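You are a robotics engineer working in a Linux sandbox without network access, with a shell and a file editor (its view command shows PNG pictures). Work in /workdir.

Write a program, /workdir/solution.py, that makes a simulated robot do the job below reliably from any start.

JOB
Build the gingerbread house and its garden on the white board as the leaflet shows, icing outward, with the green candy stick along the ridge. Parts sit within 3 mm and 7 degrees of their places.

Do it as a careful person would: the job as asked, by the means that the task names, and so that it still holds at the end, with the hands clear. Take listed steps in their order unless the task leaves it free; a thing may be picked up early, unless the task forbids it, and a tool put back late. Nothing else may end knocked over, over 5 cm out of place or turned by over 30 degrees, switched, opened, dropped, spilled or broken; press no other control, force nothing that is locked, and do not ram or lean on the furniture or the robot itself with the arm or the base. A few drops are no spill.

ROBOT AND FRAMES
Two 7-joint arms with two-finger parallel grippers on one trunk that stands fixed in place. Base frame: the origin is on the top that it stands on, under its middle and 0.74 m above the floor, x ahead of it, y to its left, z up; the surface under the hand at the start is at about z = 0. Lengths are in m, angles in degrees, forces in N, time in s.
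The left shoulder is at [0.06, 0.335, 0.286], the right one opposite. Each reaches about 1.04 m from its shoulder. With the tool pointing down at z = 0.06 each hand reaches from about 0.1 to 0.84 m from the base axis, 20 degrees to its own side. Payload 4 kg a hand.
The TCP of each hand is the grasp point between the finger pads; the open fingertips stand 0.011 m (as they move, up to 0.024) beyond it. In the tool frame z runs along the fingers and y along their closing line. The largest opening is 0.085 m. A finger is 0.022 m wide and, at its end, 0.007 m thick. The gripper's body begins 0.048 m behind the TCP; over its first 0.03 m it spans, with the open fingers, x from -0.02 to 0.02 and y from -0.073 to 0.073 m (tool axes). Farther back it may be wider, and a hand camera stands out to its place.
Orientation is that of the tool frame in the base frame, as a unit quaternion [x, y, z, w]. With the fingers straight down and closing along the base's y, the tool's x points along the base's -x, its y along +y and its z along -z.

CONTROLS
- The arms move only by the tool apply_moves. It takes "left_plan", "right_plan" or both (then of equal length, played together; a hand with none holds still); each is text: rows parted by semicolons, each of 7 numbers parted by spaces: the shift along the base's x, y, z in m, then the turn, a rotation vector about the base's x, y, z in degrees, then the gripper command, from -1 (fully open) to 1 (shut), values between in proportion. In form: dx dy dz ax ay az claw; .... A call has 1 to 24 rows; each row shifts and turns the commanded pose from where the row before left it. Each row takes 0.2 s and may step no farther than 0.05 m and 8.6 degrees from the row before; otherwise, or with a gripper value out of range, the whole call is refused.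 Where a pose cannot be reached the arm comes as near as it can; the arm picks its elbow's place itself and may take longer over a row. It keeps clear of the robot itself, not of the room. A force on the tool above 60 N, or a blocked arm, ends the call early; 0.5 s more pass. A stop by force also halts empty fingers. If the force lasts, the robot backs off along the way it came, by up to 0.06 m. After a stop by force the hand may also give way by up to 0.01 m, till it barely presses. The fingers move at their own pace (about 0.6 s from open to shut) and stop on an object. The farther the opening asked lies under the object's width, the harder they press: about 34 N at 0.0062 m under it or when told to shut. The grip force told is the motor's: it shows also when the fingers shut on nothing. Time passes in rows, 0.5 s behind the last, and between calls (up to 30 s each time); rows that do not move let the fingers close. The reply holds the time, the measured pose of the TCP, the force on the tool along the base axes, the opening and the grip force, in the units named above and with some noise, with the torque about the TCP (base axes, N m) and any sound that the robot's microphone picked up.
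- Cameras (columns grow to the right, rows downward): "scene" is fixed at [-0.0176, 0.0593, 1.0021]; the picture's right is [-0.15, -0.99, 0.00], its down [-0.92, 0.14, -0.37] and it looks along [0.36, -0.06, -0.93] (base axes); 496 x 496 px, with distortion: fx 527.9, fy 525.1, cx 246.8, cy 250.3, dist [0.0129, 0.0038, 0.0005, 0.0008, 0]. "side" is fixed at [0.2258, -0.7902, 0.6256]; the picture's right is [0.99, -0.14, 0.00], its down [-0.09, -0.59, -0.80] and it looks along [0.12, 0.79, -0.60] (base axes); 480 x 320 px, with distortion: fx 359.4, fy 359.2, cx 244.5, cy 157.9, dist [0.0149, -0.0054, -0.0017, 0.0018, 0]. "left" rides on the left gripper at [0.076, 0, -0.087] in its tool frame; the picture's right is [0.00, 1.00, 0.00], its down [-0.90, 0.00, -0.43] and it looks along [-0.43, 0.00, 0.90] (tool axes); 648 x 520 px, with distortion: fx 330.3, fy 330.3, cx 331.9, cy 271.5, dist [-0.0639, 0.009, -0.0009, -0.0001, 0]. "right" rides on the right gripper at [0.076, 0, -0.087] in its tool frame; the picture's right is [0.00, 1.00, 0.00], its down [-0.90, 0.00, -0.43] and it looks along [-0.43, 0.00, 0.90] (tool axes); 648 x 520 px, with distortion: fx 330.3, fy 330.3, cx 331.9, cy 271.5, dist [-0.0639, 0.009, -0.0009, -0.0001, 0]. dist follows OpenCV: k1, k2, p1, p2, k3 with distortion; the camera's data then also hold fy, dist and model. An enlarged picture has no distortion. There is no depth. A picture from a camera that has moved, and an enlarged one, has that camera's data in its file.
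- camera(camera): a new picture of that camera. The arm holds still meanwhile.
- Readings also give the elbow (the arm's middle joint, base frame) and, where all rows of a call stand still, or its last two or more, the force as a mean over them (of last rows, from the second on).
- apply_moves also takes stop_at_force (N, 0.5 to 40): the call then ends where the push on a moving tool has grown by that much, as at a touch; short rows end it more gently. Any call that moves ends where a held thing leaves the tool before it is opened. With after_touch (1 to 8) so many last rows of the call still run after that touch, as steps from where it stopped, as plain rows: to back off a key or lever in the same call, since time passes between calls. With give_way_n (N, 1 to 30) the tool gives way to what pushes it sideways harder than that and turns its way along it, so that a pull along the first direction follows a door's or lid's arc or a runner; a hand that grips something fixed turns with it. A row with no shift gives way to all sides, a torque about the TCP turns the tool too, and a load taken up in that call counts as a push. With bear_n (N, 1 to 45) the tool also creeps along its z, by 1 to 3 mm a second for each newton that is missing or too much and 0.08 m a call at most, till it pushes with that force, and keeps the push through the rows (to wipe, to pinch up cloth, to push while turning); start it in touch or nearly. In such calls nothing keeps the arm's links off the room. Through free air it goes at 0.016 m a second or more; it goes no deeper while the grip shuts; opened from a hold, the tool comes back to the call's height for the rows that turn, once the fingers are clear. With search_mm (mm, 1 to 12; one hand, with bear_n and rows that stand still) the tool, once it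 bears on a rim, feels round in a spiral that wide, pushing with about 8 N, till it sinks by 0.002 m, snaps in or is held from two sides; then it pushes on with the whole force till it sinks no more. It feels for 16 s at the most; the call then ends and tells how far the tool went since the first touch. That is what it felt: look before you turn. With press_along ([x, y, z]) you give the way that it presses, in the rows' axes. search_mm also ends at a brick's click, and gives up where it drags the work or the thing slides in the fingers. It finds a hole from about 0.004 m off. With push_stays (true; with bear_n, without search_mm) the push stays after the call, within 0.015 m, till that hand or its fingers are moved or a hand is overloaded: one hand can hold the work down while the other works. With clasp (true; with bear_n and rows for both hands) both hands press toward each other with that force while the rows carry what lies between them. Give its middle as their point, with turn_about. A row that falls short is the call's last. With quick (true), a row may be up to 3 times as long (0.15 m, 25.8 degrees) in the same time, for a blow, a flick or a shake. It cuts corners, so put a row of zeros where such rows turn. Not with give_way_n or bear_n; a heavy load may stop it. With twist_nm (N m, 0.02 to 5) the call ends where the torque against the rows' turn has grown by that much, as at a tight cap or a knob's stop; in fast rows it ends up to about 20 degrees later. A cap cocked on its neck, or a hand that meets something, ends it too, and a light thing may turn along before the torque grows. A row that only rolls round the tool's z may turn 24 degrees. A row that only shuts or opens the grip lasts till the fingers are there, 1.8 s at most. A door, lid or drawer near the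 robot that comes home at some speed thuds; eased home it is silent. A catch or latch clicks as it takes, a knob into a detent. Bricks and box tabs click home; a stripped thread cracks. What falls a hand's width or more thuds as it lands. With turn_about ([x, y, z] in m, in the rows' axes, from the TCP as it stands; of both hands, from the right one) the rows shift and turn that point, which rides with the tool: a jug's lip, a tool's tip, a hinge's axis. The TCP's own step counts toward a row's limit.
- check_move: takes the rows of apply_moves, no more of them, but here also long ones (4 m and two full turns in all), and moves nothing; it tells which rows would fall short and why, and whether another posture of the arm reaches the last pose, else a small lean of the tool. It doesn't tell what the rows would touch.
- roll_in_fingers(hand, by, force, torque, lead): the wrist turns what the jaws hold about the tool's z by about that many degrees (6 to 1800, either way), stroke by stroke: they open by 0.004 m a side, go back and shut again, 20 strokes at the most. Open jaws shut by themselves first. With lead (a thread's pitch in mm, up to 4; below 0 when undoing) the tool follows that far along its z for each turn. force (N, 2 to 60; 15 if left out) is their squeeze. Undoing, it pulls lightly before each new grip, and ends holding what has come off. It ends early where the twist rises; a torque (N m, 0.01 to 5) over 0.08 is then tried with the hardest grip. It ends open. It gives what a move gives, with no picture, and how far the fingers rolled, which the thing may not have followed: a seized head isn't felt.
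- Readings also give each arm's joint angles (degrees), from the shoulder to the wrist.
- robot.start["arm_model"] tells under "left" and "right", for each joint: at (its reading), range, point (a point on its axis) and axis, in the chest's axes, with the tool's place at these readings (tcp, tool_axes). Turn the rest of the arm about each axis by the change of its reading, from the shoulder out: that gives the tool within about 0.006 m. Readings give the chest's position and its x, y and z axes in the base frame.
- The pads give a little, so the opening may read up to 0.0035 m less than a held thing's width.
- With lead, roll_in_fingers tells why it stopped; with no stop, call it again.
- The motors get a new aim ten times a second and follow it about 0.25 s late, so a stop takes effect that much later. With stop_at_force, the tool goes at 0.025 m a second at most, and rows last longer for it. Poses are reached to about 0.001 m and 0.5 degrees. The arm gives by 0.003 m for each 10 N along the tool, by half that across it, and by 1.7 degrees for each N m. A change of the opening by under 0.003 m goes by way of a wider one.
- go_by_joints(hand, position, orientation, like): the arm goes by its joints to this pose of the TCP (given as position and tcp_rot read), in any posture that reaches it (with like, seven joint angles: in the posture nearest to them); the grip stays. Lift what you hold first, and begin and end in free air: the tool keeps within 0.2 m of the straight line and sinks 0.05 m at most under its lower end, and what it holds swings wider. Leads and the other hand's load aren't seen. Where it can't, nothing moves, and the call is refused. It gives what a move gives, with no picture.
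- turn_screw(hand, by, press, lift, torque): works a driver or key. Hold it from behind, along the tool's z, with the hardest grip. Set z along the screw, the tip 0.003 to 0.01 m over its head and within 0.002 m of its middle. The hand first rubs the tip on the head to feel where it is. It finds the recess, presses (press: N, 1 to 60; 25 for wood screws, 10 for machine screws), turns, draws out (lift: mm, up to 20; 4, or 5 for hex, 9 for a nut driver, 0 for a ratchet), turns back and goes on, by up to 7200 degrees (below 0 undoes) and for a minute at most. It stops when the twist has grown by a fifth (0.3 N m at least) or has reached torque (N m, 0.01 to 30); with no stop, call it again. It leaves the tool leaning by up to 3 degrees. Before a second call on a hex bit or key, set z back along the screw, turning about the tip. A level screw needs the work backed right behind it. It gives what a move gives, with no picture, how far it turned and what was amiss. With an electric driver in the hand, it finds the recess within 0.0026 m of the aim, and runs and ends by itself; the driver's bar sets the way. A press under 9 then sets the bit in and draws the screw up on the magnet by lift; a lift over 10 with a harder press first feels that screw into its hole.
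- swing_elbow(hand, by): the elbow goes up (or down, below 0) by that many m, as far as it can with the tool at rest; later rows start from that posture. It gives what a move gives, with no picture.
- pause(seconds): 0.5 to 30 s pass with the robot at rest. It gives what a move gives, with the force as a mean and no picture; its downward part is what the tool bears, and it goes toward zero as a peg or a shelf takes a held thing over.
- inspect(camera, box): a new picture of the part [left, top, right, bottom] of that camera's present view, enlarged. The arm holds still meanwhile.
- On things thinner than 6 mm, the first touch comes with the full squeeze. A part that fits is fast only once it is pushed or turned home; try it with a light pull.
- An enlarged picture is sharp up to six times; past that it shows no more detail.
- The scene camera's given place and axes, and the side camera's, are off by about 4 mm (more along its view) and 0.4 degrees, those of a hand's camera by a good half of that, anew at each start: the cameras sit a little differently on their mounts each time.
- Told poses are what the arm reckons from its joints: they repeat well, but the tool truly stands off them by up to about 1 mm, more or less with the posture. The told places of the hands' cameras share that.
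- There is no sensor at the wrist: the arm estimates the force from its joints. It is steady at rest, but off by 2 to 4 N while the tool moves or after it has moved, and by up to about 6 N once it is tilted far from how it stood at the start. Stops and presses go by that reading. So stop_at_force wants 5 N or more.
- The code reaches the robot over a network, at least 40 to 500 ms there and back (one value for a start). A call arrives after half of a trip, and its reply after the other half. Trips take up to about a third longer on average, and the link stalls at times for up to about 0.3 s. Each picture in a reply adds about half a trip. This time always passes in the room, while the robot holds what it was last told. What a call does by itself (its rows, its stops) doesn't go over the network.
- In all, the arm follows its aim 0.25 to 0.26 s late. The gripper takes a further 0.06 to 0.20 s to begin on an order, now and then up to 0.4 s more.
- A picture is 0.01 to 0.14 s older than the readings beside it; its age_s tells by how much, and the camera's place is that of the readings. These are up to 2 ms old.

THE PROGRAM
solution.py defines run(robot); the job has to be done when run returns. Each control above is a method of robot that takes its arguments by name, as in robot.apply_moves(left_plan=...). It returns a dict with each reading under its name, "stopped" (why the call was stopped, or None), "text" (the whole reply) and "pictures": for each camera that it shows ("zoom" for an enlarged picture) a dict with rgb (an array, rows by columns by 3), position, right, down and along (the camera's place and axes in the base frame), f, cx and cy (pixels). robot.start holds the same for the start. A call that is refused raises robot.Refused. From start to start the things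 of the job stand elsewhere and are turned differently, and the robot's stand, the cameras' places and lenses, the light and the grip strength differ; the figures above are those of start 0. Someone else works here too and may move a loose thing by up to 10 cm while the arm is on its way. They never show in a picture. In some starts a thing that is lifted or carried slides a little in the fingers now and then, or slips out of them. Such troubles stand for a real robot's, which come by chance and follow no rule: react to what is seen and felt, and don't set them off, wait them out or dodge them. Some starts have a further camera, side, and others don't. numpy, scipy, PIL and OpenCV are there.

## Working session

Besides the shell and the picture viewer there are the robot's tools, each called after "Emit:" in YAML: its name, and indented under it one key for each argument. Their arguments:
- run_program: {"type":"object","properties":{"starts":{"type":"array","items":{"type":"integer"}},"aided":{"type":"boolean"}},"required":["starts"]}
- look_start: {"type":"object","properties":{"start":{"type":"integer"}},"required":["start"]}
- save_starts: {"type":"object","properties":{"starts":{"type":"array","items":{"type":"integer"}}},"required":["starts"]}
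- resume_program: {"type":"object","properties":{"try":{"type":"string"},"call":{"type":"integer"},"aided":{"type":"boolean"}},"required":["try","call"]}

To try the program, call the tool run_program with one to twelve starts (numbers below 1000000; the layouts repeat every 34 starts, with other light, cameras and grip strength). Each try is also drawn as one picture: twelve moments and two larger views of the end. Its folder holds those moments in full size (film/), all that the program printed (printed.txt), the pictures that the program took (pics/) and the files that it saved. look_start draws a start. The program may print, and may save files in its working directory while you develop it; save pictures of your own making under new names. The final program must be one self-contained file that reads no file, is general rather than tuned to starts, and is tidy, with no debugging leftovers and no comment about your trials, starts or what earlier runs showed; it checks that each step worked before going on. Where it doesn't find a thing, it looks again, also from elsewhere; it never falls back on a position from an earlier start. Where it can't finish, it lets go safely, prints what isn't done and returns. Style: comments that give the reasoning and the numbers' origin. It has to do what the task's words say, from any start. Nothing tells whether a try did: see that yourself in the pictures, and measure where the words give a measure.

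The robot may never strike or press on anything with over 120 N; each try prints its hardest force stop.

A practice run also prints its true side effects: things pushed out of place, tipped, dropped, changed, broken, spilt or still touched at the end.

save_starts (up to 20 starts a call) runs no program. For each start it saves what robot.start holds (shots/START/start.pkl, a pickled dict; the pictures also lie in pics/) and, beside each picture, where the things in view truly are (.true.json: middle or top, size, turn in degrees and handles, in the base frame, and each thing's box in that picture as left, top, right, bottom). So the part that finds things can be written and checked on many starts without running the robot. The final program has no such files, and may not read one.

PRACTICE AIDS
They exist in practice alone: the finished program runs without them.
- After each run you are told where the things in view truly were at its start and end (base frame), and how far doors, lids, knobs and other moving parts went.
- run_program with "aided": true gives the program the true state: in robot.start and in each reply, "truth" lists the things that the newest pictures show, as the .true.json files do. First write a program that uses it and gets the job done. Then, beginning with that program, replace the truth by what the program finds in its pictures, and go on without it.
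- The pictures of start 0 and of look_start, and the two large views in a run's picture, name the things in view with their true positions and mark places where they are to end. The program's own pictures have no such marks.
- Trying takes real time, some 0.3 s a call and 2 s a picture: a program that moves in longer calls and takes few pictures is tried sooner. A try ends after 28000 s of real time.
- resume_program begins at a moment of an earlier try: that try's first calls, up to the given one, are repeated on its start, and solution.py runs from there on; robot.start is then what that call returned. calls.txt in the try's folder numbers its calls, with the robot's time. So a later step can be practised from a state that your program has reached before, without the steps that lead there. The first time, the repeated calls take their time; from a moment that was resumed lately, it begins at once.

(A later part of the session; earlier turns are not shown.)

```bash
cd /workdir; cat src/k_job.py hooks.py
```

```text
# ---------------------------------------------------------------- the job

class Job(Survey):

    def take(self, part, stop):
        """Grips the part where it stands or lies, or in the other hand, and frees it."""
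        arm, grasp, holder = stop.arm, stop.grasp, part.base if part.base in self.room.arms else None
        if not holder:
            part.put(stop.T, part.base)
        self.travel(arm, stop.before, grasp.opening(True))
        view = self.look(arm)
        if part.base and not holder:
            self.locate(part.base, view)
        seated = part.seat and part.base and (part.kind in LYING or any(near(part.local, T, 1.5, 3) for T in part.seat.poses))
        least = 0.25 if seated else 0.55  # gingerbread hardly stands out from a rack's wood
        if self.refit([view], slotted(part) if seated else adrift(part, 2, 1), least, FINE if seated else COARSE) < least:
            if not holder:
                part.lose()
            raise Failed("it isn't where it was")
        target = part.T @ grasp.T
        if not near(arm.T @ shift(z=BACK), target, 12, 12):
            raise Failed("it lies differently than it seemed from afar")
        stopped = (self.slide(arm, target @ shift(z=8 - BACK), target @ shift(z=-6), pace=5, stop_at_force=10)
                   or self.slide(arm, target, pace=3, stop_at_force=10))
        print(" at", step(arm.T, target).round(1))
        if stopped or not near(arm.T, target, 3, 2.5):
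            self.back_off(arm)
            raise Failed(f"the fingers didn't get there: {stopped}")
        if not self.grip(arm, part.thickness if grasp.width == 2 * PLATE else grasp.width, part.kind not in LYING):
            closed = arm.width
            self.fingers(arm, grasp.opening(True))
            self.back_off(arm)
            raise Failed(f"the fingers closed to {closed:.1f} mm")

        # The pads square the part and centre it.
        out, error = self.room.way_out(part.seat), step(inv(grasp.T), inv(arm.T) @ part.T)
        part.local, part.base, part.seat = moved(inv(grasp.T), error * (1, 0, 1, 0, 1, 0)), arm, None
        arm.load, arm.held_width, part.done, part.false_alarms = part, arm.width, False, 0
        if holder:
            holder.load, part.slid = None, True
            self.fingers(holder, holder.held_width + 8)
            self.back_off(holder)
        elif self.slide(arm, shift(*out) @ arm.T, pace=5, stop_at_force=20):
            arm.load = None
            part.lose()
            self.fingers(arm, grasp.opening(False))
            self.back_off(arm)
            raise Failed("it doesn't come free")

    def still_held(self, arm, view, allowed):
        """Whether the hand's own camera shows the part in the fingers as expected, within allowed mm.

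        It sees a plate edge on, or from above; that tells of a slide, but doesn't measure it. Candy it sees
        well enough to correct its pose.
        """
        part, before, candy = arm.load, arm.load.local, arm.load.kind in LYING
        support = self.refit([view], gripped(part, 1, 2.5 if candy else 1), 0)
        pads = shift(z=15)
        distance, angle = apart(pads, part.local @ inv(before) @ pads)
        allowed += candy + part.false_alarms
        part.slid = (support < 0.6 - 0.2 * part.false_alarms or distance > allowed
                     or angle > allowed * (4 if candy or arm.held_width > 20 else 1.3))
        print(" held", round(support, 2), round(distance, 1), round(angle, 1), part.slid)
        if part.slid or not candy:
            part.local = before
        return not part.slid

    def measure_load(self, arm):
        """Holds the part up to the scene camera, which measures it from the side against a finger."""
        part, before = arm.load, arm.load.local
        for q in self.room.showings(arm, self.scene)[:30:10]:
            self.travel(arm, q)
            own = self.look(arm)
            side = self.closer(self.scene, apply(part.T, part.shape.middle), part.shape.radius + 35)
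            side.arm, side.tool, side.width = arm, arm.T, arm.width
            fingers = self.fit([side], [], COARSE, [side], (5, 5, 3, 0.05, 0.05, 0.2)).support()
            print("  fingers", np.round(fingers, 2))
            for _ in range(2):
                self.refit([side, own], gripped(part, 5, 8), 0, COARSE[:3])
            if fingers[0] > 0.6 and self.refit([side, own], gripped(part, 1, 1), 0, FINE, shaky=[side],
                                               sigma=(1, 1, 2, 0, 0, 0.2)) > 0.75:
                middle = shift(*part.shape.middle)
                part.slid, part.false_alarms = False, (part.false_alarms + 1) * near(before @ middle, part.local @ middle, 1.5, 3)
                print(" measured", step(before @ shift(*part.shape.middle), part.local @ shift(*part.shape.middle)).round(1))
                return
            part.local = before
        raise Failed("it can't be made out in the fingers")

    def insert(self, part, stop):
        """Lines the part up over its seat and lowers it home. Tells how many mm the hand had left to go."""
        arm, seat, frame = stop.arm, stop.seat, self.room.frame(stop.seat)
        way, home = frame[:3, :3] @ seat.way, frame @ stop.place @ inv(part.local)

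        def over(height):
            return shift(*-(height + seat.drop) * way) @ home

        fingers = Solids(gripper_boxes(arm.width + 4))
        if (fingers.gaps(over(0) @ fingers.T, Solids(self.room.furniture()))[0] < -1.5
                or not near(arm.T, over(seat.depth + HOVER), 25, 25)):
            raise Failed("it has shifted too far in the fingers")
        # The arm stops within 1 mm of its aim; each of these steps takes out what the last one left.
        for height in (9, 5.5, 2):
            stopped = self.slide(arm, over(seat.depth + height), pace=3, stop_at_force=7)
            if stopped or not near(arm.T, over(seat.depth + height), 3, 2.5):
                print("  early stop", height, stopped)
                break
        else:
            print("  line", step(arm.T, over(seat.depth + height)).round(1))
            self.slide(arm, over(-1), pace=2.5 if seat.depth < 30 else 4, stop_at_force=7)
        print(" in", round(step(arm.T, over(0))[:3] @ way, 1), step(arm.T, over(0)).round(1))
        return step(arm.T, over(0))[:3] @ way

    def leave(self, part, stop):
        arm, seat, base = stop.arm, stop.seat, self.room.things.get(stop.seat.base)
        self.travel(arm, stop.before)
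        view = self.look(arm)
        if base:
            self.locate(base, view)
        if not self.still_held(arm, view, 1.6):
            raise Failed("it has slid in the fingers")
        left = self.insert(part, stop)
        # The grip is so light that a part which meets a rim slides in the fingers rather than stops the hand.
        home = left < 3 and self.still_held(arm, self.look(arm), 3.5)
        # Halfway down a cross slot it can't fall any more, and mostly drops home once it is let go.
        if not home and not (seat.depth > 50 and left < 35):
            out, part.slid = self.room.way_out(seat), True
            self.slide(arm, shift(*out - left * unit(out)) @ arm.T, pace=5)
            raise Failed("it didn't go in")
        arm.load, part.local, part.base, part.seat, part.slid = None, stop.place, base, seat, False
        self.fingers(arm, stop.grasp.opening(False))
        self.back_off(arm)
        self.verify(part, self.look(arm), home)

    def verify(self, part, view, went_home):
        """Makes sure that a part which was let go sits in its seat; from further sides, while that isn't clear."""
        place, base, middle = part.local, part.base, shift(*part.shape.middle)
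        views = [self.align(view, base) if base else view]

        def sits():
            """The job allows 3 mm and 7 degrees. Sideways the seat holds the part; there, more is an error of sight."""
            error = step(place @ middle, part.local @ middle)
            free = place[:3, 2] if part.kind == "stick" else part.seat.way
            print(" verify", len(views), error.round(1))
            return abs(error[:3] @ free) < 2.4 and np.linalg.norm(error[:3]) < 3.8 and np.linalg.norm(error[3:]) < 6

        if not (base and went_home and self.refit(views, slotted(part), 0.8) > 0.8 and sits()):
            for _ in range(2):
                part.local, normal, last = place, part.T[:3, 0 if part.kind == "stick" else 1], views[-1].T[:3, 2]
                view = self.visit(self.room.arms, outline_points(part), 210, OBLIQUE + (0, 15, 30), without=[part],
                                  liking=lambda sight: (0.5 + 0.5 * np.abs(sight @ normal)) * (1 - (sight @ last).clip(0) ** 4))
                views.append(self.align(view, base) if base else view)
                tries = []
                for height in (0, 10, 30):
                    part.local = shift(*-part.seat.way * height) @ place
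                    tries.append((self.refit(views, adrift(part, 3, 4), 0, COARSE if tries else FINE), part.local))
                    if tries[-1][0] > 0.9:
                        break
                support, part.local = max(tries, key=lambda item: item[0])
                if support > 0.8:
                    break
            if support < 0.6:
                part.local = place
                part.lose()
                raise Failed("it isn't where it was let go")
        if sits():
            part.done = any(part.seat in seats for seats in STEPS)
            if part.kind not in LYING:
                part.local = place

    def install(self, seat, parts):
        """Fills the seat with one of the parts. After any trouble, it plans anew from what is then known."""
        room, surprised = self.room, False
        parts = [part for part in parts if not part.done]
        for _ in range(10):
            stop = None
            try:
                for arm in room.arms:
                    if arm.load and arm.load.slid:
                        self.measure_load(arm)
                if surprised or all(part.lost for part in parts):
                    self.look_over()
                if all(part.lost for part in parts):
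                    self.find(parts[0])
                cost, part, stops = room.choose([part for part in parts if not part.lost], seat)
                print("plan", seat.name, round(cost, 1), [(s.task, s.arm.name, s.seat and s.seat.name) for s in stops][1:],
                      stops[0].grasp.width, stops[0].grasp.T[:3, 2].round(2), apply(stops[0].grasp.T, vec(0, 0, 24)).round())
                parts, surprised = [part], False
                for stop in stops:
                    if stop.task == "take":
                        self.take(part, stop)
                    elif stop.task == "offer":
                        self.travel(stop.arm, stop.before)
                    elif stop.task == "leave":
                        self.leave(part, stop)
                        break
                if part.done:
                    return True
            except Failed as trouble:
                print(f"!! {seat.name}: {trouble}")
                if isinstance(trouble, NoWay) and surprised:
                    return False
                surprised = not parts[0].slid
                if stop and surprised and not parts[0].lost:
                    room.setbacks.append((stop.arm, stop.T @ stop.grasp.T))
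        return False

    def review(self):
        """Looks at the whole board from two sides; later steps could have disturbed what was built before."""
        board, parts = self.room.things["board"], [part for part in self.room.parts if part.done]
        points, seen = np.array([apply(p.T, p.shape.middle) for p in parts]), {}
        for side in (1, -1):
            best = board.T[:3, :3] @ unit(vec(0.5 * side, 0.6, -1))
            view = self.visit(self.room.arms, points, 280, (-15, 0, 15, 30, 45, 60), without=parts,
                              liking=lambda sight: (sight @ best).clip(0) ** 3)
            self.locate(board, view)
            fit = self.fit([view], [standing(board, 0.5)], FINE[2:])
            for part in parts:
                share, length = fit.of[part]
                if length > 30 and share >= seen.get(part, (0, None))[0]:
                    seen[part] = share, view
            print("review", [(p.kind[:6], round(fit.of[p][0], 2), round(fit.of[p][1])) for p in parts])
        for part, (share, view) in seen.items():
            if share < 0.5:
                part.done = False
                self.verify(part, view, True)

    def put_down(self, arm):
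        """Leaves what the arm holds where it is safe: in an opening of a rack, or just over a free spot of the table."""
        room, part = self.room, arm.load
        held = [Grasp(inv(part.local), arm.held_width, 0)]
        seats = [seat for seat in room.spare_seats(part) if seat.base not in ("board", None)]
        for spot in room.free_spots(part):
            poses = [T @ pose(part.T[:3, :3], (0, 0, 0)) @ shift(*-part.shape.middle) for T in spun(spot, 8)]
            seats += [Seat("the table", part.kind, [shift(z=-apply(T, part.shape.corners)[:, 2].min()) @ T for T in poses],
                           0, drop=drop, base=None) for drop in (2, 15)]
        for seat in seats:
            for _, (stop,) in sorted(room.placings(part, seat, seat.poses, held), key=lambda plan: plan[0])[:2]:
                try:
                    self.leave(part, stop)
                except Failed as trouble:
                    print(f"putting the {part.kind} down: {trouble}")
                if not arm.load:
                    return

    def open_seats(self):
        filled = [part.seat for part in self.room.parts if part.done]
        return [left for seats in STEPS for left in [[seat for seat in seats if seat not in filled]] if left]

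    def build(self):
        """Takes the leaflet's steps in their order; a step that fails ends the job, since later ones rest on it."""
        for _ in range(2):
            for seats in self.open_seats():
                for seat, parts in self.room.order(seats):
                    if not self.install(seat, parts):
                        return
            try:
                self.review()
            except Failed as trouble:
                print(f"checking the house: {trouble}")
            if not self.open_seats():
                return

    def clear(self):
        """Empties the hands and takes them away."""
        for arm in sorted(self.room.arms, key=lambda arm: arm.T[2, 3]):
            try:
                if arm.load:
                    self.put_down(arm)
                self.park(arm)
            except Failed as trouble:
                print(f"clearing the {arm.name} hand: {trouble}")


def run(robot):
    job = Job(robot)
    try:
        job.survey()
        job.build()
    except Failed as trouble:
        print(f"stopped: {trouble}")
    job.clear()
    left = [seat.name for seats in job.open_seats() for seat in seats]
    print("not done: " + ", ".join(left) if left else "the house and its garden are built")


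# ---- development hooks
RESUME, LIMIT, MAXFAIL, AFTER = None, 1500, 7, None
import pickle as _pk, os as _os, time as _time, sys as _sys, types as _types
np.set_printoptions(precision=2, suppress=True, linewidth=200)
_os.makedirs("fits", exist_ok=True); _os.makedirs("state", exist_ok=True)
_fit, _call, _install, _print, _N, _clock = Hands.fit, Hands.call, Job.install, print, [0, 0, 0], [0.0]
class _Abort(BaseException): pass
def print(*a):
    with open("out.txt", "a") as f: _print("%4d %5.0f f%d" % (_N[1], _clock[0], _N[0]), *[str(x).replace("np.float64", "") for x in a], file=f)
    if str(a[0]).startswith(("!!", "not done", "the house", "stopped")): _print("%d" % _N[1], *a)
    if str(a[0]).startswith("!!"):
        _N[2] += 1
        if _N[2] > MAXFAIL: raise _Abort
_m = _types.ModuleType("sol"); _sys.modules["sol"] = _m
for _c in (Room, Arm, Thing, Shape, View, Chain, Seat):
    _c.__module__ = "sol"; setattr(_m, _c.__name__, _c)
_named = {**{("shape", k): v for k, v in SHAPES.items()}, **{("seat", s.name): s for g in STEPS for s in g}}
_ids = {id(v): k for k, v in _named.items()}
def _dump(obj, path):
    p = _pk.Pickler(open(path, "wb")); p.persistent_id = lambda o: _ids.get(id(o)); p.dump(obj)
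def _load(path):
    p = _pk.Unpickler(open(path, "rb")); p.persistent_load = _named.get; return p.load()
View.__getstate__ = lambda v: {**v.__dict__, "rgb": v.rgb.astype(np.uint8)}
View.__setstate__ = lambda v, d: v.__dict__.update(d, rgb=d["rgb"].astype(np.float32))
def _overlay(fit, k, scale=1.5):
    e = fit.edges[k]; im = cv2.resize(e.view.rgb[:, :, ::-1].astype(np.uint8), None, fx=scale, fy=scale, interpolation=cv2.INTER_CUBIC)
    for p, ww, d in zip(e.pixels, fit.matches[k][1], e.distinct):
        c = ((0, 255, 0) if ww > 0.12 else (0, 0, 255)) if d else ((255, 255, 0) if ww > 0.12 else (255, 0, 255))
        cv2.circle(im, tuple(np.round(((p + .5) * scale - .5) * 16).astype(int)), int(8 * scale), c, -1, cv2.LINE_AA, 4)
    return cv2.copyMakeBorder(im, 0, max(780 - im.shape[0], 0), 0, 0, 0)[:780]
def _fit2(self, views, loose, widths, *a, **k):
    keep = views[0].arm is not None or views[0].f > 700
    if keep:
        _N[0] += 1
        _dump((self.room, views, loose, widths, a, k), "fits/%03d.pkl" % _N[0])
    fit = _fit(self, views, loose, widths, *a, **k)
    if keep:
        cv2.imwrite("fits/%03d.jpg" % _N[0], np.hstack([_overlay(fit, j) for j in range(len(views))]))
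    return fit
def _call2(self, control, **a):
    robot = self.robot
    class Spy:
        def __getattr__(_, name):
            def f(**k):
                _N[1] += 1
                r = getattr(robot, name)(**k); _clock[0] = r.get("clock", _clock[0])
                with open("log.txt", "a") as o: o.write("%d %s %s\n -> %s\n" % (_N[1], name, str(k)[:300], r.get("text")))
                if name == "go_by_joints" or "sound" in r.get("text", ""): print("   *", name, [l for l in r["text"].splitlines() if "sound" in l], r.get("stopped"))
                return r
            return f
    if _clock[0] > LIMIT: raise _Abort
    self.robot = Spy()
    try: return _call(self, control, **a)
    finally: self.robot = robot
def _save(self):
    _dump((self.room, self.scene, self.scene_error, _N[:2]), "state/%03d.pkl" % _N[1])
def _install2(self, *a):
    _save(self); return _install(self, *a)
_look_over = Survey.look_over
def _look_over2(self):
    _save(self); return _look_over(self)
Hands.fit, Hands.call, Job.install, Survey.look_over = _fit2, _call2, _install2, _look_over2
_run = run
def run(robot):
    t0 = _time.time()
    if RESUME:
        def init(self, robot):
            self.robot = robot; self.room, self.scene, self.scene_error, _N[:2] = _load(RESUME)
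        Job.__init__, Job.survey = init, AFTER or (lambda self: None)
    try:
        _run(robot)
    except _Abort:
        _print("ABORT")
    except Exception:
        import traceback
        print(traceback.format_exc()); _print("CRASH", traceback.format_exc()[-300:])
    print("real", round(_time.time() - t0), "cpu", round(_time.process_time()))
```

```bash
cd /workdir; cat src/d_vision.py src/f_search.py
```

```text
# ---------------------------------------------------------------- pictures, and fitting shapes to them

class View:
    """A picture without distortion, and the pose of the camera that took it."""

    def __init__(self, picture, source):
        """source is a fixed camera's name, or an arm; then tool and width tell how its gripper stood."""
        self.source, self.arm = source, None if isinstance(source, str) else source
        self.tool = self.width = None
        self.f, self.centre = picture["f"], vec(picture["cx"], picture["cy"])
        rgb = np.ascontiguousarray(picture["rgb"])
        if picture.get("dist") is not None:
            ideal = np.array([(self.f, 0, picture["cx"]), (0, self.f, picture["cy"]), (0, 0, 1)])
            real = ideal.copy()
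            real[1, 1] = picture.get("fy", self.f)
            rgb = cv2.undistort(rgb, real, np.array(picture["dist"], float), None, ideal)
        self.rgb = rgb.astype(np.float32)
        self.size = vec(*rgb.shape[1::-1])
        axes = np.array([picture["right"], picture["down"], picture["along"]]).T
        self.T = pose(Rotation.from_matrix(axes).as_matrix(), 1000 * np.array(picture["position"]))

    def pixels(self, seen):
        """Pixels of points that are given in the camera's frame."""
        return self.centre + self.f * seen[..., :2] / np.maximum(seen[..., 2:], 1e-3)

    def project(self, points):
        return self.pixels(apply(inv(self.T), points))

    def inside(self, pixels, margin=0):
        return ((pixels >= margin) & (pixels <= self.size - 1 - margin)).all(-1)

    def rays(self, pixels):
        pixels = np.asarray(pixels, float)
        return np.concatenate([(pixels - self.centre) / self.f, np.ones_like(pixels[..., :1])], -1) @ self.T[:3, :3].T

    def on_level(self, pixels, z):
        rays = self.rays(pixels)
        return self.T[:3, 3] + rays * (z - self.T[2, 3]) / np.minimum(rays[..., 2:], -1e-3)

    def colours(self, pixels):
        maps = np.asarray(pixels, np.float32)
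        return cv2.remap(self.rgb, maps[..., 0], maps[..., 1], cv2.INTER_LINEAR, borderMode=cv2.BORDER_REPLICATE)


def clipped(loop, near=15.0):
    """The part of a loop that lies before the camera."""
    if loop[:, 2].min() >= near:
        return loop
    kept = []
    for a, b in zip(loop, np.roll(loop, -1, 0)):
        if a[2] >= near:
            kept.append(a)
        if (a[2] >= near) != (b[2] >= near):
            kept.append(a + (b - a) * (near - a[2]) / (b[2] - a[2]))
    return np.array(kept).reshape(-1, 3)


def render(view, bodies):
    """For each pixel: one over the depth, the number of the body (-1: the table) and its material.

    bodies are pairs of a shape and its pose in the camera's frame.
    """
    width, height = view.size.astype(int)
    nearness = np.zeros((height, width), np.float32)
    which, material = np.full((height, width), -1, np.int16), np.zeros((height, width), np.int8)
    us = ((np.arange(width) - view.centre[0]) / view.f).astype(np.float32)
    vs = ((np.arange(height) - view.centre[1]) / view.f).astype(np.float32)
    for number, (shape, T) in enumerate(bodies):
        normals = shape.normals @ T[:3, :3].T
        offsets = shape.offsets + normals @ T[:3, 3]
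        for i in np.flatnonzero(offsets < -1e-3):
            loops = [np.clip(view.pixels(c), -2e4, 2e4) for c in (clipped(apply(T, p)) for p in shape.faces[i][0])
                     if len(c)]
            if not loops:
                continue
            x0, y0 = np.maximum(np.floor(loops[0].min(0)), 0).astype(int)
            x1, y1 = np.minimum(np.ceil(loops[0].max(0)) + 1, view.size).astype(int)
            if x1 <= x0 or y1 <= y0:
                continue
            mask = np.zeros((y1 - y0, x1 - x0), np.uint8)
            cv2.fillPoly(mask, [np.round((p - (x0, y0)) * 16).astype(np.int32) for p in loops], 1, shift=4)
            a, b, c = normals[i] / offsets[i]
            depths = np.maximum(apply(T, shape.faces[i][0][0])[:, 2], 15)
            near = np.clip(a * us[x0:x1] + b * vs[y0:y1, None] + c, 1 / depths.max(), 1 / depths.min())
            area = np.s_[y0:y1, x0:x1]
            front = (mask > 0) & (near > nearness[area])
            nearness[area][front], which[area][front], material[area][front] = near[front], number, shape.materials[i]
    return nearness, which, material


# Differences of log colour don't depend on exposure or colour cast. Brightness counts least, since
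# shadows change it as much as materials do.
FEATURES = vec((1, -1, 0), (0, 0.6, -0.6), (0.12, 0.17, 0.06))
SIGNATURES = np.log(np.array([(3 * colours)[:3] for colours in COLOURS.values()]) + 8.0) @ FEATURES.T


class Edges:
    """Points on the visible edges of some bodies, and the colour steps found near each in a picture."""

    def __init__(self, view, bodies, tracked, reach):
        self.view = view
        nearness, which, material = render(view, bodies)
        parts = [(np.full(len(p[0]), k), *p) for k in tracked for p in [self.outline(view, *bodies[k])]]
        body, points, ways, marks = (np.concatenate(column) for column in zip(*parts))
        poses = np.array([T for _, T in bodies])[body]
        seen = np.einsum("nij,nj->ni", poses[:, :3, :3], points) + poses[:, :3, 3]
        pixels = view.pixels(seen)
        along = unit(view.pixels(seen + 0.1 * np.einsum("nij,nj->ni", poses[:, :3, :3], ways)) - pixels)
        normals = np.c_[-along[:, 1], along[:, 0]]
        keep = view.inside(pixels, 5) & (seen[:, 2] > 20)
        body, points, marks, seen, pixels, normals = (a[keep] for a in (body, points, marks, seen, pixels, normals))

        # What the drawing shows on the two sides tells whether an edge is visible, and how it should look.
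        sides = [tuple(np.round(pixels + s * normals).astype(int).T[::-1]) for s in (-2.5, 2.5)]
        slack = 3 + 8 * seen[:, 2] / view.f
        hidden = [(nearness[s] > 1 / np.maximum(seen[:, 2] - np.where(which[s] == body, 3 * slack, slack), 1))
                  for s in sides]
        own = [which[s] == body for s in sides]
        ground = view.on_level(pixels, 0)
        beyond = (np.abs(ground - (300, 0, 0)) > (430, 700, 1)).any(1)  # past the table's edges, any colour may show
        before, after = (np.where(beyond & (which[s] < 0), MATERIALS.index("room"), material[s]) for s in sides)
        keep = ~hidden[0] & ~hidden[1] & np.where(marks, own[0] & own[1], own[0] | own[1])
        self.body, self.points, self.normals = body[keep], points[keep], normals[keep]
        self.pixels, self.scale = pixels[keep], seen[keep, 2] / view.f
        # An opening is darker than what surrounds it, in the same hue.
        contrast = (SIGNATURES[after][:, None] - SIGNATURES[before][:, :, None]).reshape(-1, 9, 3)
        self.contrast = np.where(marks[:, None, None], (0, 0, 0.25), contrast)[keep]
        self.distinct = (np.linalg.norm(self.contrast, axis=2).max(1) > 0.05) & (marks | (before != after))[keep]
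        self.search(reach)

    @staticmethod
    def outline(view, shape, T):
        """Points every 5 pixels on creases, silhouettes and marks, with the edges' directions."""
        eye = inv(T)[:3, 3]
        facing = (shape.normals @ eye > shape.offsets)[shape.edge_faces]
        edges = shape.edges[(facing[:, 0] != facing[:, 1]) | (facing[:, 0] & shape.sharp)]
        count = len(edges)
        edges = np.concatenate([edges] + [np.stack([m, np.roll(m, -1, 0)], 1) for m in shape.marks])
        ends = np.clip(view.pixels(apply(T, edges)), -2000, 2600)
        lengths = np.linalg.norm(ends[:, 1] - ends[:, 0], axis=1)
        counts = np.where(lengths > 1.5, np.ceil(lengths / 5), 0).astype(int)
        edge = np.repeat(np.arange(len(edges)), counts)
        part = (np.arange(len(edge)) - np.repeat(np.cumsum(counts) - counts, counts) + 0.5) / counts[edge]
        ways = edges[edge, 1] - edges[edge, 0]
        return edges[edge, 0] + part[:, None] * ways, unit(ways), edge >= count

    def search(self, reach):
        """The peaks of the expected colour step along each normal: their offsets (pixels) and merits."""
        self.offsets = self.merits = np.zeros((len(self.pixels), 1))
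        if not len(self.pixels):
            return
        span = int(np.clip(reach / np.median(self.scale), 3, 70)) + 4
        steps = np.arange(-span, span + 1.0)
        line = self.pixels[:, None] + steps[:, None] * self.normals[:, None]
        along = np.c_[self.normals[:, 1], -self.normals[:, 0]][:, None]
        profile = sum(self.view.colours(line + s * along) for s in (-1.2, 0, 1.2)) / 3
        slope = gaussian_filter1d(profile, 1.0, 1, order=1) / (gaussian_filter1d(profile, 3.0, 1) + 8) @ FEATURES.T
        answer = np.where(self.distinct[:, None], (slope @ unit(self.contrast).transpose(0, 2, 1)).max(2),
                          np.abs(slope[..., 2]))
        a, b, c = answer[:, :-2], answer[:, 1:-1], answer[:, 2:]
        peak = (b > a) & (b >= c) & (b > 0.006)
        self.offsets = steps[1:-1] + np.where(peak, 0.5 * (c - a) / np.maximum(2 * b - a - c, 1e-9), 0)
        self.merits = np.where(peak, b ** 2 / (b ** 2 + 0.02 ** 2) * np.sqrt(np.abs(b) / b.max(1, keepdims=True)
                                                                             .clip(1e-6)), 0)

    def shifts(self, bodies):
        """How far (pixels) each point lies along its normal when the bodies have these poses."""
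        poses = np.array([T for _, T in bodies])[self.body]
        seen = np.einsum("nij,nj->ni", poses[:, :3, :3], self.points) + poses[:, :3, 3]
        return ((self.view.pixels(seen) - self.pixels) * self.normals).sum(1)

    def match(self, shifts, width):
        """The likeliest peak for each point: its distance (mm) and its weight (0 to 1)."""
        misses = (self.offsets - shifts[:, None]) * self.scale[:, None]
        weights = self.merits * np.exp(-0.5 * (misses / np.hypot(width, 0.8 * self.scale)[:, None]) ** 2)
        best = np.arange(len(shifts)), weights.argmax(1)
        return misses[best], weights[best]

    def votes(self, shifts, width):
        """Much the same weights, summed up for many sets of shifts (mm) at once."""
        places = np.arange(-60, 61) * width / 2
        misses = self.offsets * self.scale[:, None]
        table = np.zeros((len(misses), len(places)))
        point, peak = np.nonzero(self.merits)
        np.maximum.at(table, point, self.merits[point, peak, None]
                      * np.exp(-0.5 * ((misses[point, peak, None] - places) / width) ** 2))
        table *= (self.scale * np.where(self.distinct, 1, 0.3))[:, None]
        return table[np.arange(len(table)), np.clip(np.round(2 * shifts / width).astype(int) + 60, 0, 120)].sum(1)


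class Fit:
    """Finds the numbers x for which drawn edges lie on the edges in the pictures.

    scene(x, k) gives the bodies in the frame of view k's camera; the first `tracked` of them are fitted,
    the others only hide things or lie behind them. sigma is how far each number is expected to be from 0.
    Each of the widths (mm) is one round, from coarse to fine. A round wider than 5 mm begins with a random
    search, so that it isn't caught by a wrong edge on the way.
    """

    def __init__(self, views, scene, tracked, sigma, widths):
        sigma = np.array(sigma, float)
        self.x = np.zeros(len(sigma))
        for width in widths:
            self.edges = [Edges(v, scene(self.x, k), range(tracked), 2.5 * width) for k, v in enumerate(views)]

            def shifts(x):
                return [e.shifts(scene(x, k)) for k, e in enumerate(self.edges)]

            def in_mm(values):
                return np.concatenate([v * e.scale for v, e in zip(values, self.edges)])

            here = in_mm(shifts(self.x))
            J = np.array([(in_mm(shifts(self.x + 0.05 * d)) - here) / 0.05 for d in np.eye(len(sigma))]).T
            if width > 5:
                self.x, width = self.x + self.scatter(J, sigma), 2
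            # Neighbouring points err together: 10 mm of edge count as one measurement of 0.25 mm.
            trust = np.concatenate([np.where(e.distinct, 1, 0.5) * 5 * e.scale / 10 / (0.25 ** 2 + (0.3 * e.scale) ** 2)
                                    for e in self.edges])
            for narrow in np.linspace(1, 0.5, 6):
                matches = [e.match(s, width * narrow) for e, s in zip(self.edges, shifts(self.x))]
                misses, weights = (np.concatenate(column) for column in zip(*matches))
                W = J.T * (weights * trust)
                self.information = W @ J + np.diag(sigma ** -2.0)
                self.x = self.x + np.linalg.solve(self.information, W @ misses - self.x / sigma ** 2)
        self.matches = [e.match(s, 0.5) for e, s in zip(self.edges, shifts(self.x))]

    def scatter(self, J, sigma):
        """The step with the most votes; each round of tries is drawn round the best ones of the round before."""
        random, best = np.random.default_rng(0), np.zeros((1, len(sigma)))
        ends = np.cumsum([len(e.scale) for e in self.edges])[:-1]
        for spread, width in ((1.2, 2.0), (0.4, 1.5), (0.15, 1.0), (0.07, 1.0)):
            noise = random.normal(size=(1500, len(sigma))) * random.random((1500, 1)) ** 0.3
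            tries = np.vstack([best, best[random.integers(len(best), size=1500)] + spread * sigma * noise])
            votes = sum(e.votes(s, width) for e, s in zip(self.edges, np.split(tries @ J.T, ends, 1)))
            best = tries[np.argsort(-votes * np.exp(-0.01 * ((tries / sigma) ** 2).sum(1)))[:25]]
        return best[0]

    def support(self, body=None):
        """The share of a body's distinct edges that the pictures confirm, and their length (mm)."""
        found = length = 0.0
        for edges, (_, weights) in zip(self.edges, self.matches):
            lengths = 5 * edges.scale * edges.distinct * (body is None or edges.body == body)
            found, length = found + lengths @ (weights > 0.12), length + lengths.sum()
        return found / max(length, 1e-6), length
# ---------------------------------------------------------------- finding things without knowing where they are

class Search:
    """Sorts a picture's pixels by colour, and tries poses of a thing against that."""

    def __init__(self, view, hiding):
        """hiding: spheres (centre, radius) that stand for the robot; nothing is known of what they cover."""
        self.view = view
        logs = np.log(cv2.GaussianBlur(view.rgb, (0, 0), 0.7) + 8)
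        # Warm or cool light shifts red against blue, but leaves the table greener than their mean.
        cloth = (logs @ (-0.5, 1, -0.5) > 0.08) & (logs[..., 0] - logs[..., 1] < 0.1)
        # Colours count relative to the table, which takes exposure and colour cast out.
        logs -= np.median(logs[cloth], 0) if cloth.sum() > 500 else np.log(vec(*COLOURS["table"][0]) + 8)
        red, yellow, light = logs[..., 0] - logs[..., 1], logs[..., 1] - logs[..., 2], logs.mean(2)
        classes = {"table": (red < 0.08) & (np.abs(yellow) < 0.12) & (view.rgb.max(2) <= 250),
                   "white": ((red > 0.07) | (view.rgb.max(2) > 250)) & (red < 0.3) & (yellow < 0.03) & (light > 0.2),
                   "brown": (red > 0.27) & (yellow > 0.06) & (yellow < 0.6),
                   "ginger": (red > 0.46) & (yellow > 0.06) & (yellow < 0.6),
                   "yellow": (red < 0.5) & (red > 0.12) & (yellow > 0.6)}
        # Print, icing and slots leave gaps in a thing's colour; close those of up to 20 mm.
        gap = cv2.getStructuringElement(cv2.MORPH_ELLIPSE, (int(10 * view.f / view.T[2, 3]) * 2 + 1,) * 2)
        for name in ("white", "brown", "ginger"):
            closed = cv2.morphologyEx(classes[name].astype(np.uint8), cv2.MORPH_CLOSE, gap) > 0
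            classes[name] = closed & ~classes["table"]
        classes["white or brown"] = classes["white"] | classes["brown"]
        known = np.ones(light.shape, np.uint8)
        known[[0, -1]] = known[:, [0, -1]] = 0
        for centre, radius in hiding:
            seen = apply(inv(view.T), centre)
            if seen[2] > radius:
                cv2.circle(known, view.pixels(seen).astype(int), int(view.f * radius / seen[2]), 0, -1)
        self.maps = {name: (2 * mask.astype(np.float32) - 1) * known for name, mask in classes.items()}

    def cover(self, things):
        """These things are found, so no other can be where they show."""
        shown = render(self.view, [(t.shape, inv(self.view.T) @ t.T) for t in things])[1] >= 0
        for values in self.maps.values():
            values[shown] = -1

    def at(self, name, points):
        """1 where the points have this colour, -1 where they have another, 0 where they aren't seen."""
        pixels = np.clip(np.round(self.view.project(points)), 0, self.view.size - 1).astype(int)
        return self.maps[name][pixels[..., 1], pixels[..., 0]]

    def scores(self, probes, places):
        """How well each place (x, y, yaw) fits the probes: sets of points with a colour and a weight."""
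        c, s = np.cos(np.radians(places[:, 2:])), np.sin(np.radians(places[:, 2:]))
        total = 0
        for (x, y, z), name, weight in ((points.T, name, weight) for points, name, weight in probes):
            points = np.stack([places[:, :1] + c * x - s * y, places[:, 1:2] + s * x + c * y, z + 0 * c], -1)
            # Points outside the thing can only count against it; else a half hidden thing slides into view.
            total = total + weight * self.at(name, points).clip(-(weight > 0), 1).mean(1)
        return total

    def best(self, probes, pitch, count, allowed=None):
        """The best few places on the table, each well apart from the better ones or turned from them."""
        points, name, _ = probes[0]
        spots = grid(np.arange(-200, 1100, pitch), np.arange(-900, 900, pitch), [0])
        spots = spots[self.at(name, spots + (0, 0, points[:, 2].mean())) >= 0]
        places = (spots[:, None] + grid([0], [0], np.arange(0, 360, 10))).reshape(-1, 3)
        places = places if allowed is None else places[allowed(places)]
        if not len(places):
            return []
        scores = np.concatenate([self.scores(probes, p) for p in np.array_split(places, len(places) // 3000 + 1)])
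        found = []
        while len(found) < count and len(places):
            place = places[scores.argmax()]
            far = ((np.linalg.norm(places[:, :2] - place[:2], axis=1) > 3 * pitch)
                   | (np.cos(np.radians(places[:, 2] - place[2])) < 0.7))
            places, scores = places[far], scores[far]
            for size in (0.4, 0.15):
                tries = place + size * grid(*[range(-2, 3)] * 3) * (pitch, pitch, 10)
                values = self.scores(probes, tries)
                place = tries[values >= values.max() - 0.01].mean(0)
            found.append((values.max(), place))
        return found

    def blobs(self, name):
        """Middles and areas (pixels) of the patches of a colour, the largest first."""
        _, _, stats, middles = cv2.connectedComponentsWithStats((self.maps[name] > 0).astype(np.uint8))
        return sorted(zip(middles[1:], stats[1:, cv2.CC_STAT_AREA]), key=lambda blob: -blob[1])


def grid(*values):
    return np.array(list(itertools.product(*values)), float)


def rectangle_probes(half_x, half_y, T, table_z):
    """Points all over a rectangle, and points just outside it at table_z."""
    inner = grid(np.linspace(5 - half_x, half_x - 5, 7), np.linspace(5 - half_y, half_y - 5, 7), [0])
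    ring = grid(np.linspace(-1, 1, 9), np.linspace(-1, 1, 9), [0])
    ring = ring[np.abs(ring).max(1) == 1] * (half_x + 12, half_y + 12, 0) + (0, 0, table_z)
    return apply(T, inner), apply(T, ring)


def probes_for(thing, parts):
    """What a thing looks like to the search, with the parts that stand on it."""
    if thing.kind == "leaflet":
        inner, ring = rectangle_probes(210, 148.5, turn(x=60) @ shift(y=148.5), 0)
        return [(inner, "white", 1.0), (ring, "white", -0.7)]
    top = shift(z=REST_HEIGHT[thing.kind])
    inner, ring = rectangle_probes(*thing.shape.corners.max(0)[:2], top, -10)
    colour = "brown" if thing.kind != "board" else "white or brown" if parts else "white"
    probes = [(inner, colour, 1.0), (ring, colour, -0.7)]
    plates = [apply(top @ p.local, p.shape.middle + 0.8 * (p.shape.corners[::7] - p.shape.middle))
              for p in parts if p.kind in ("wall", "door gable", "window gable", "roof", "door", "fence")]
    return probes + [(np.concatenate(plates), "ginger", 0.6)] if plates else probes
```

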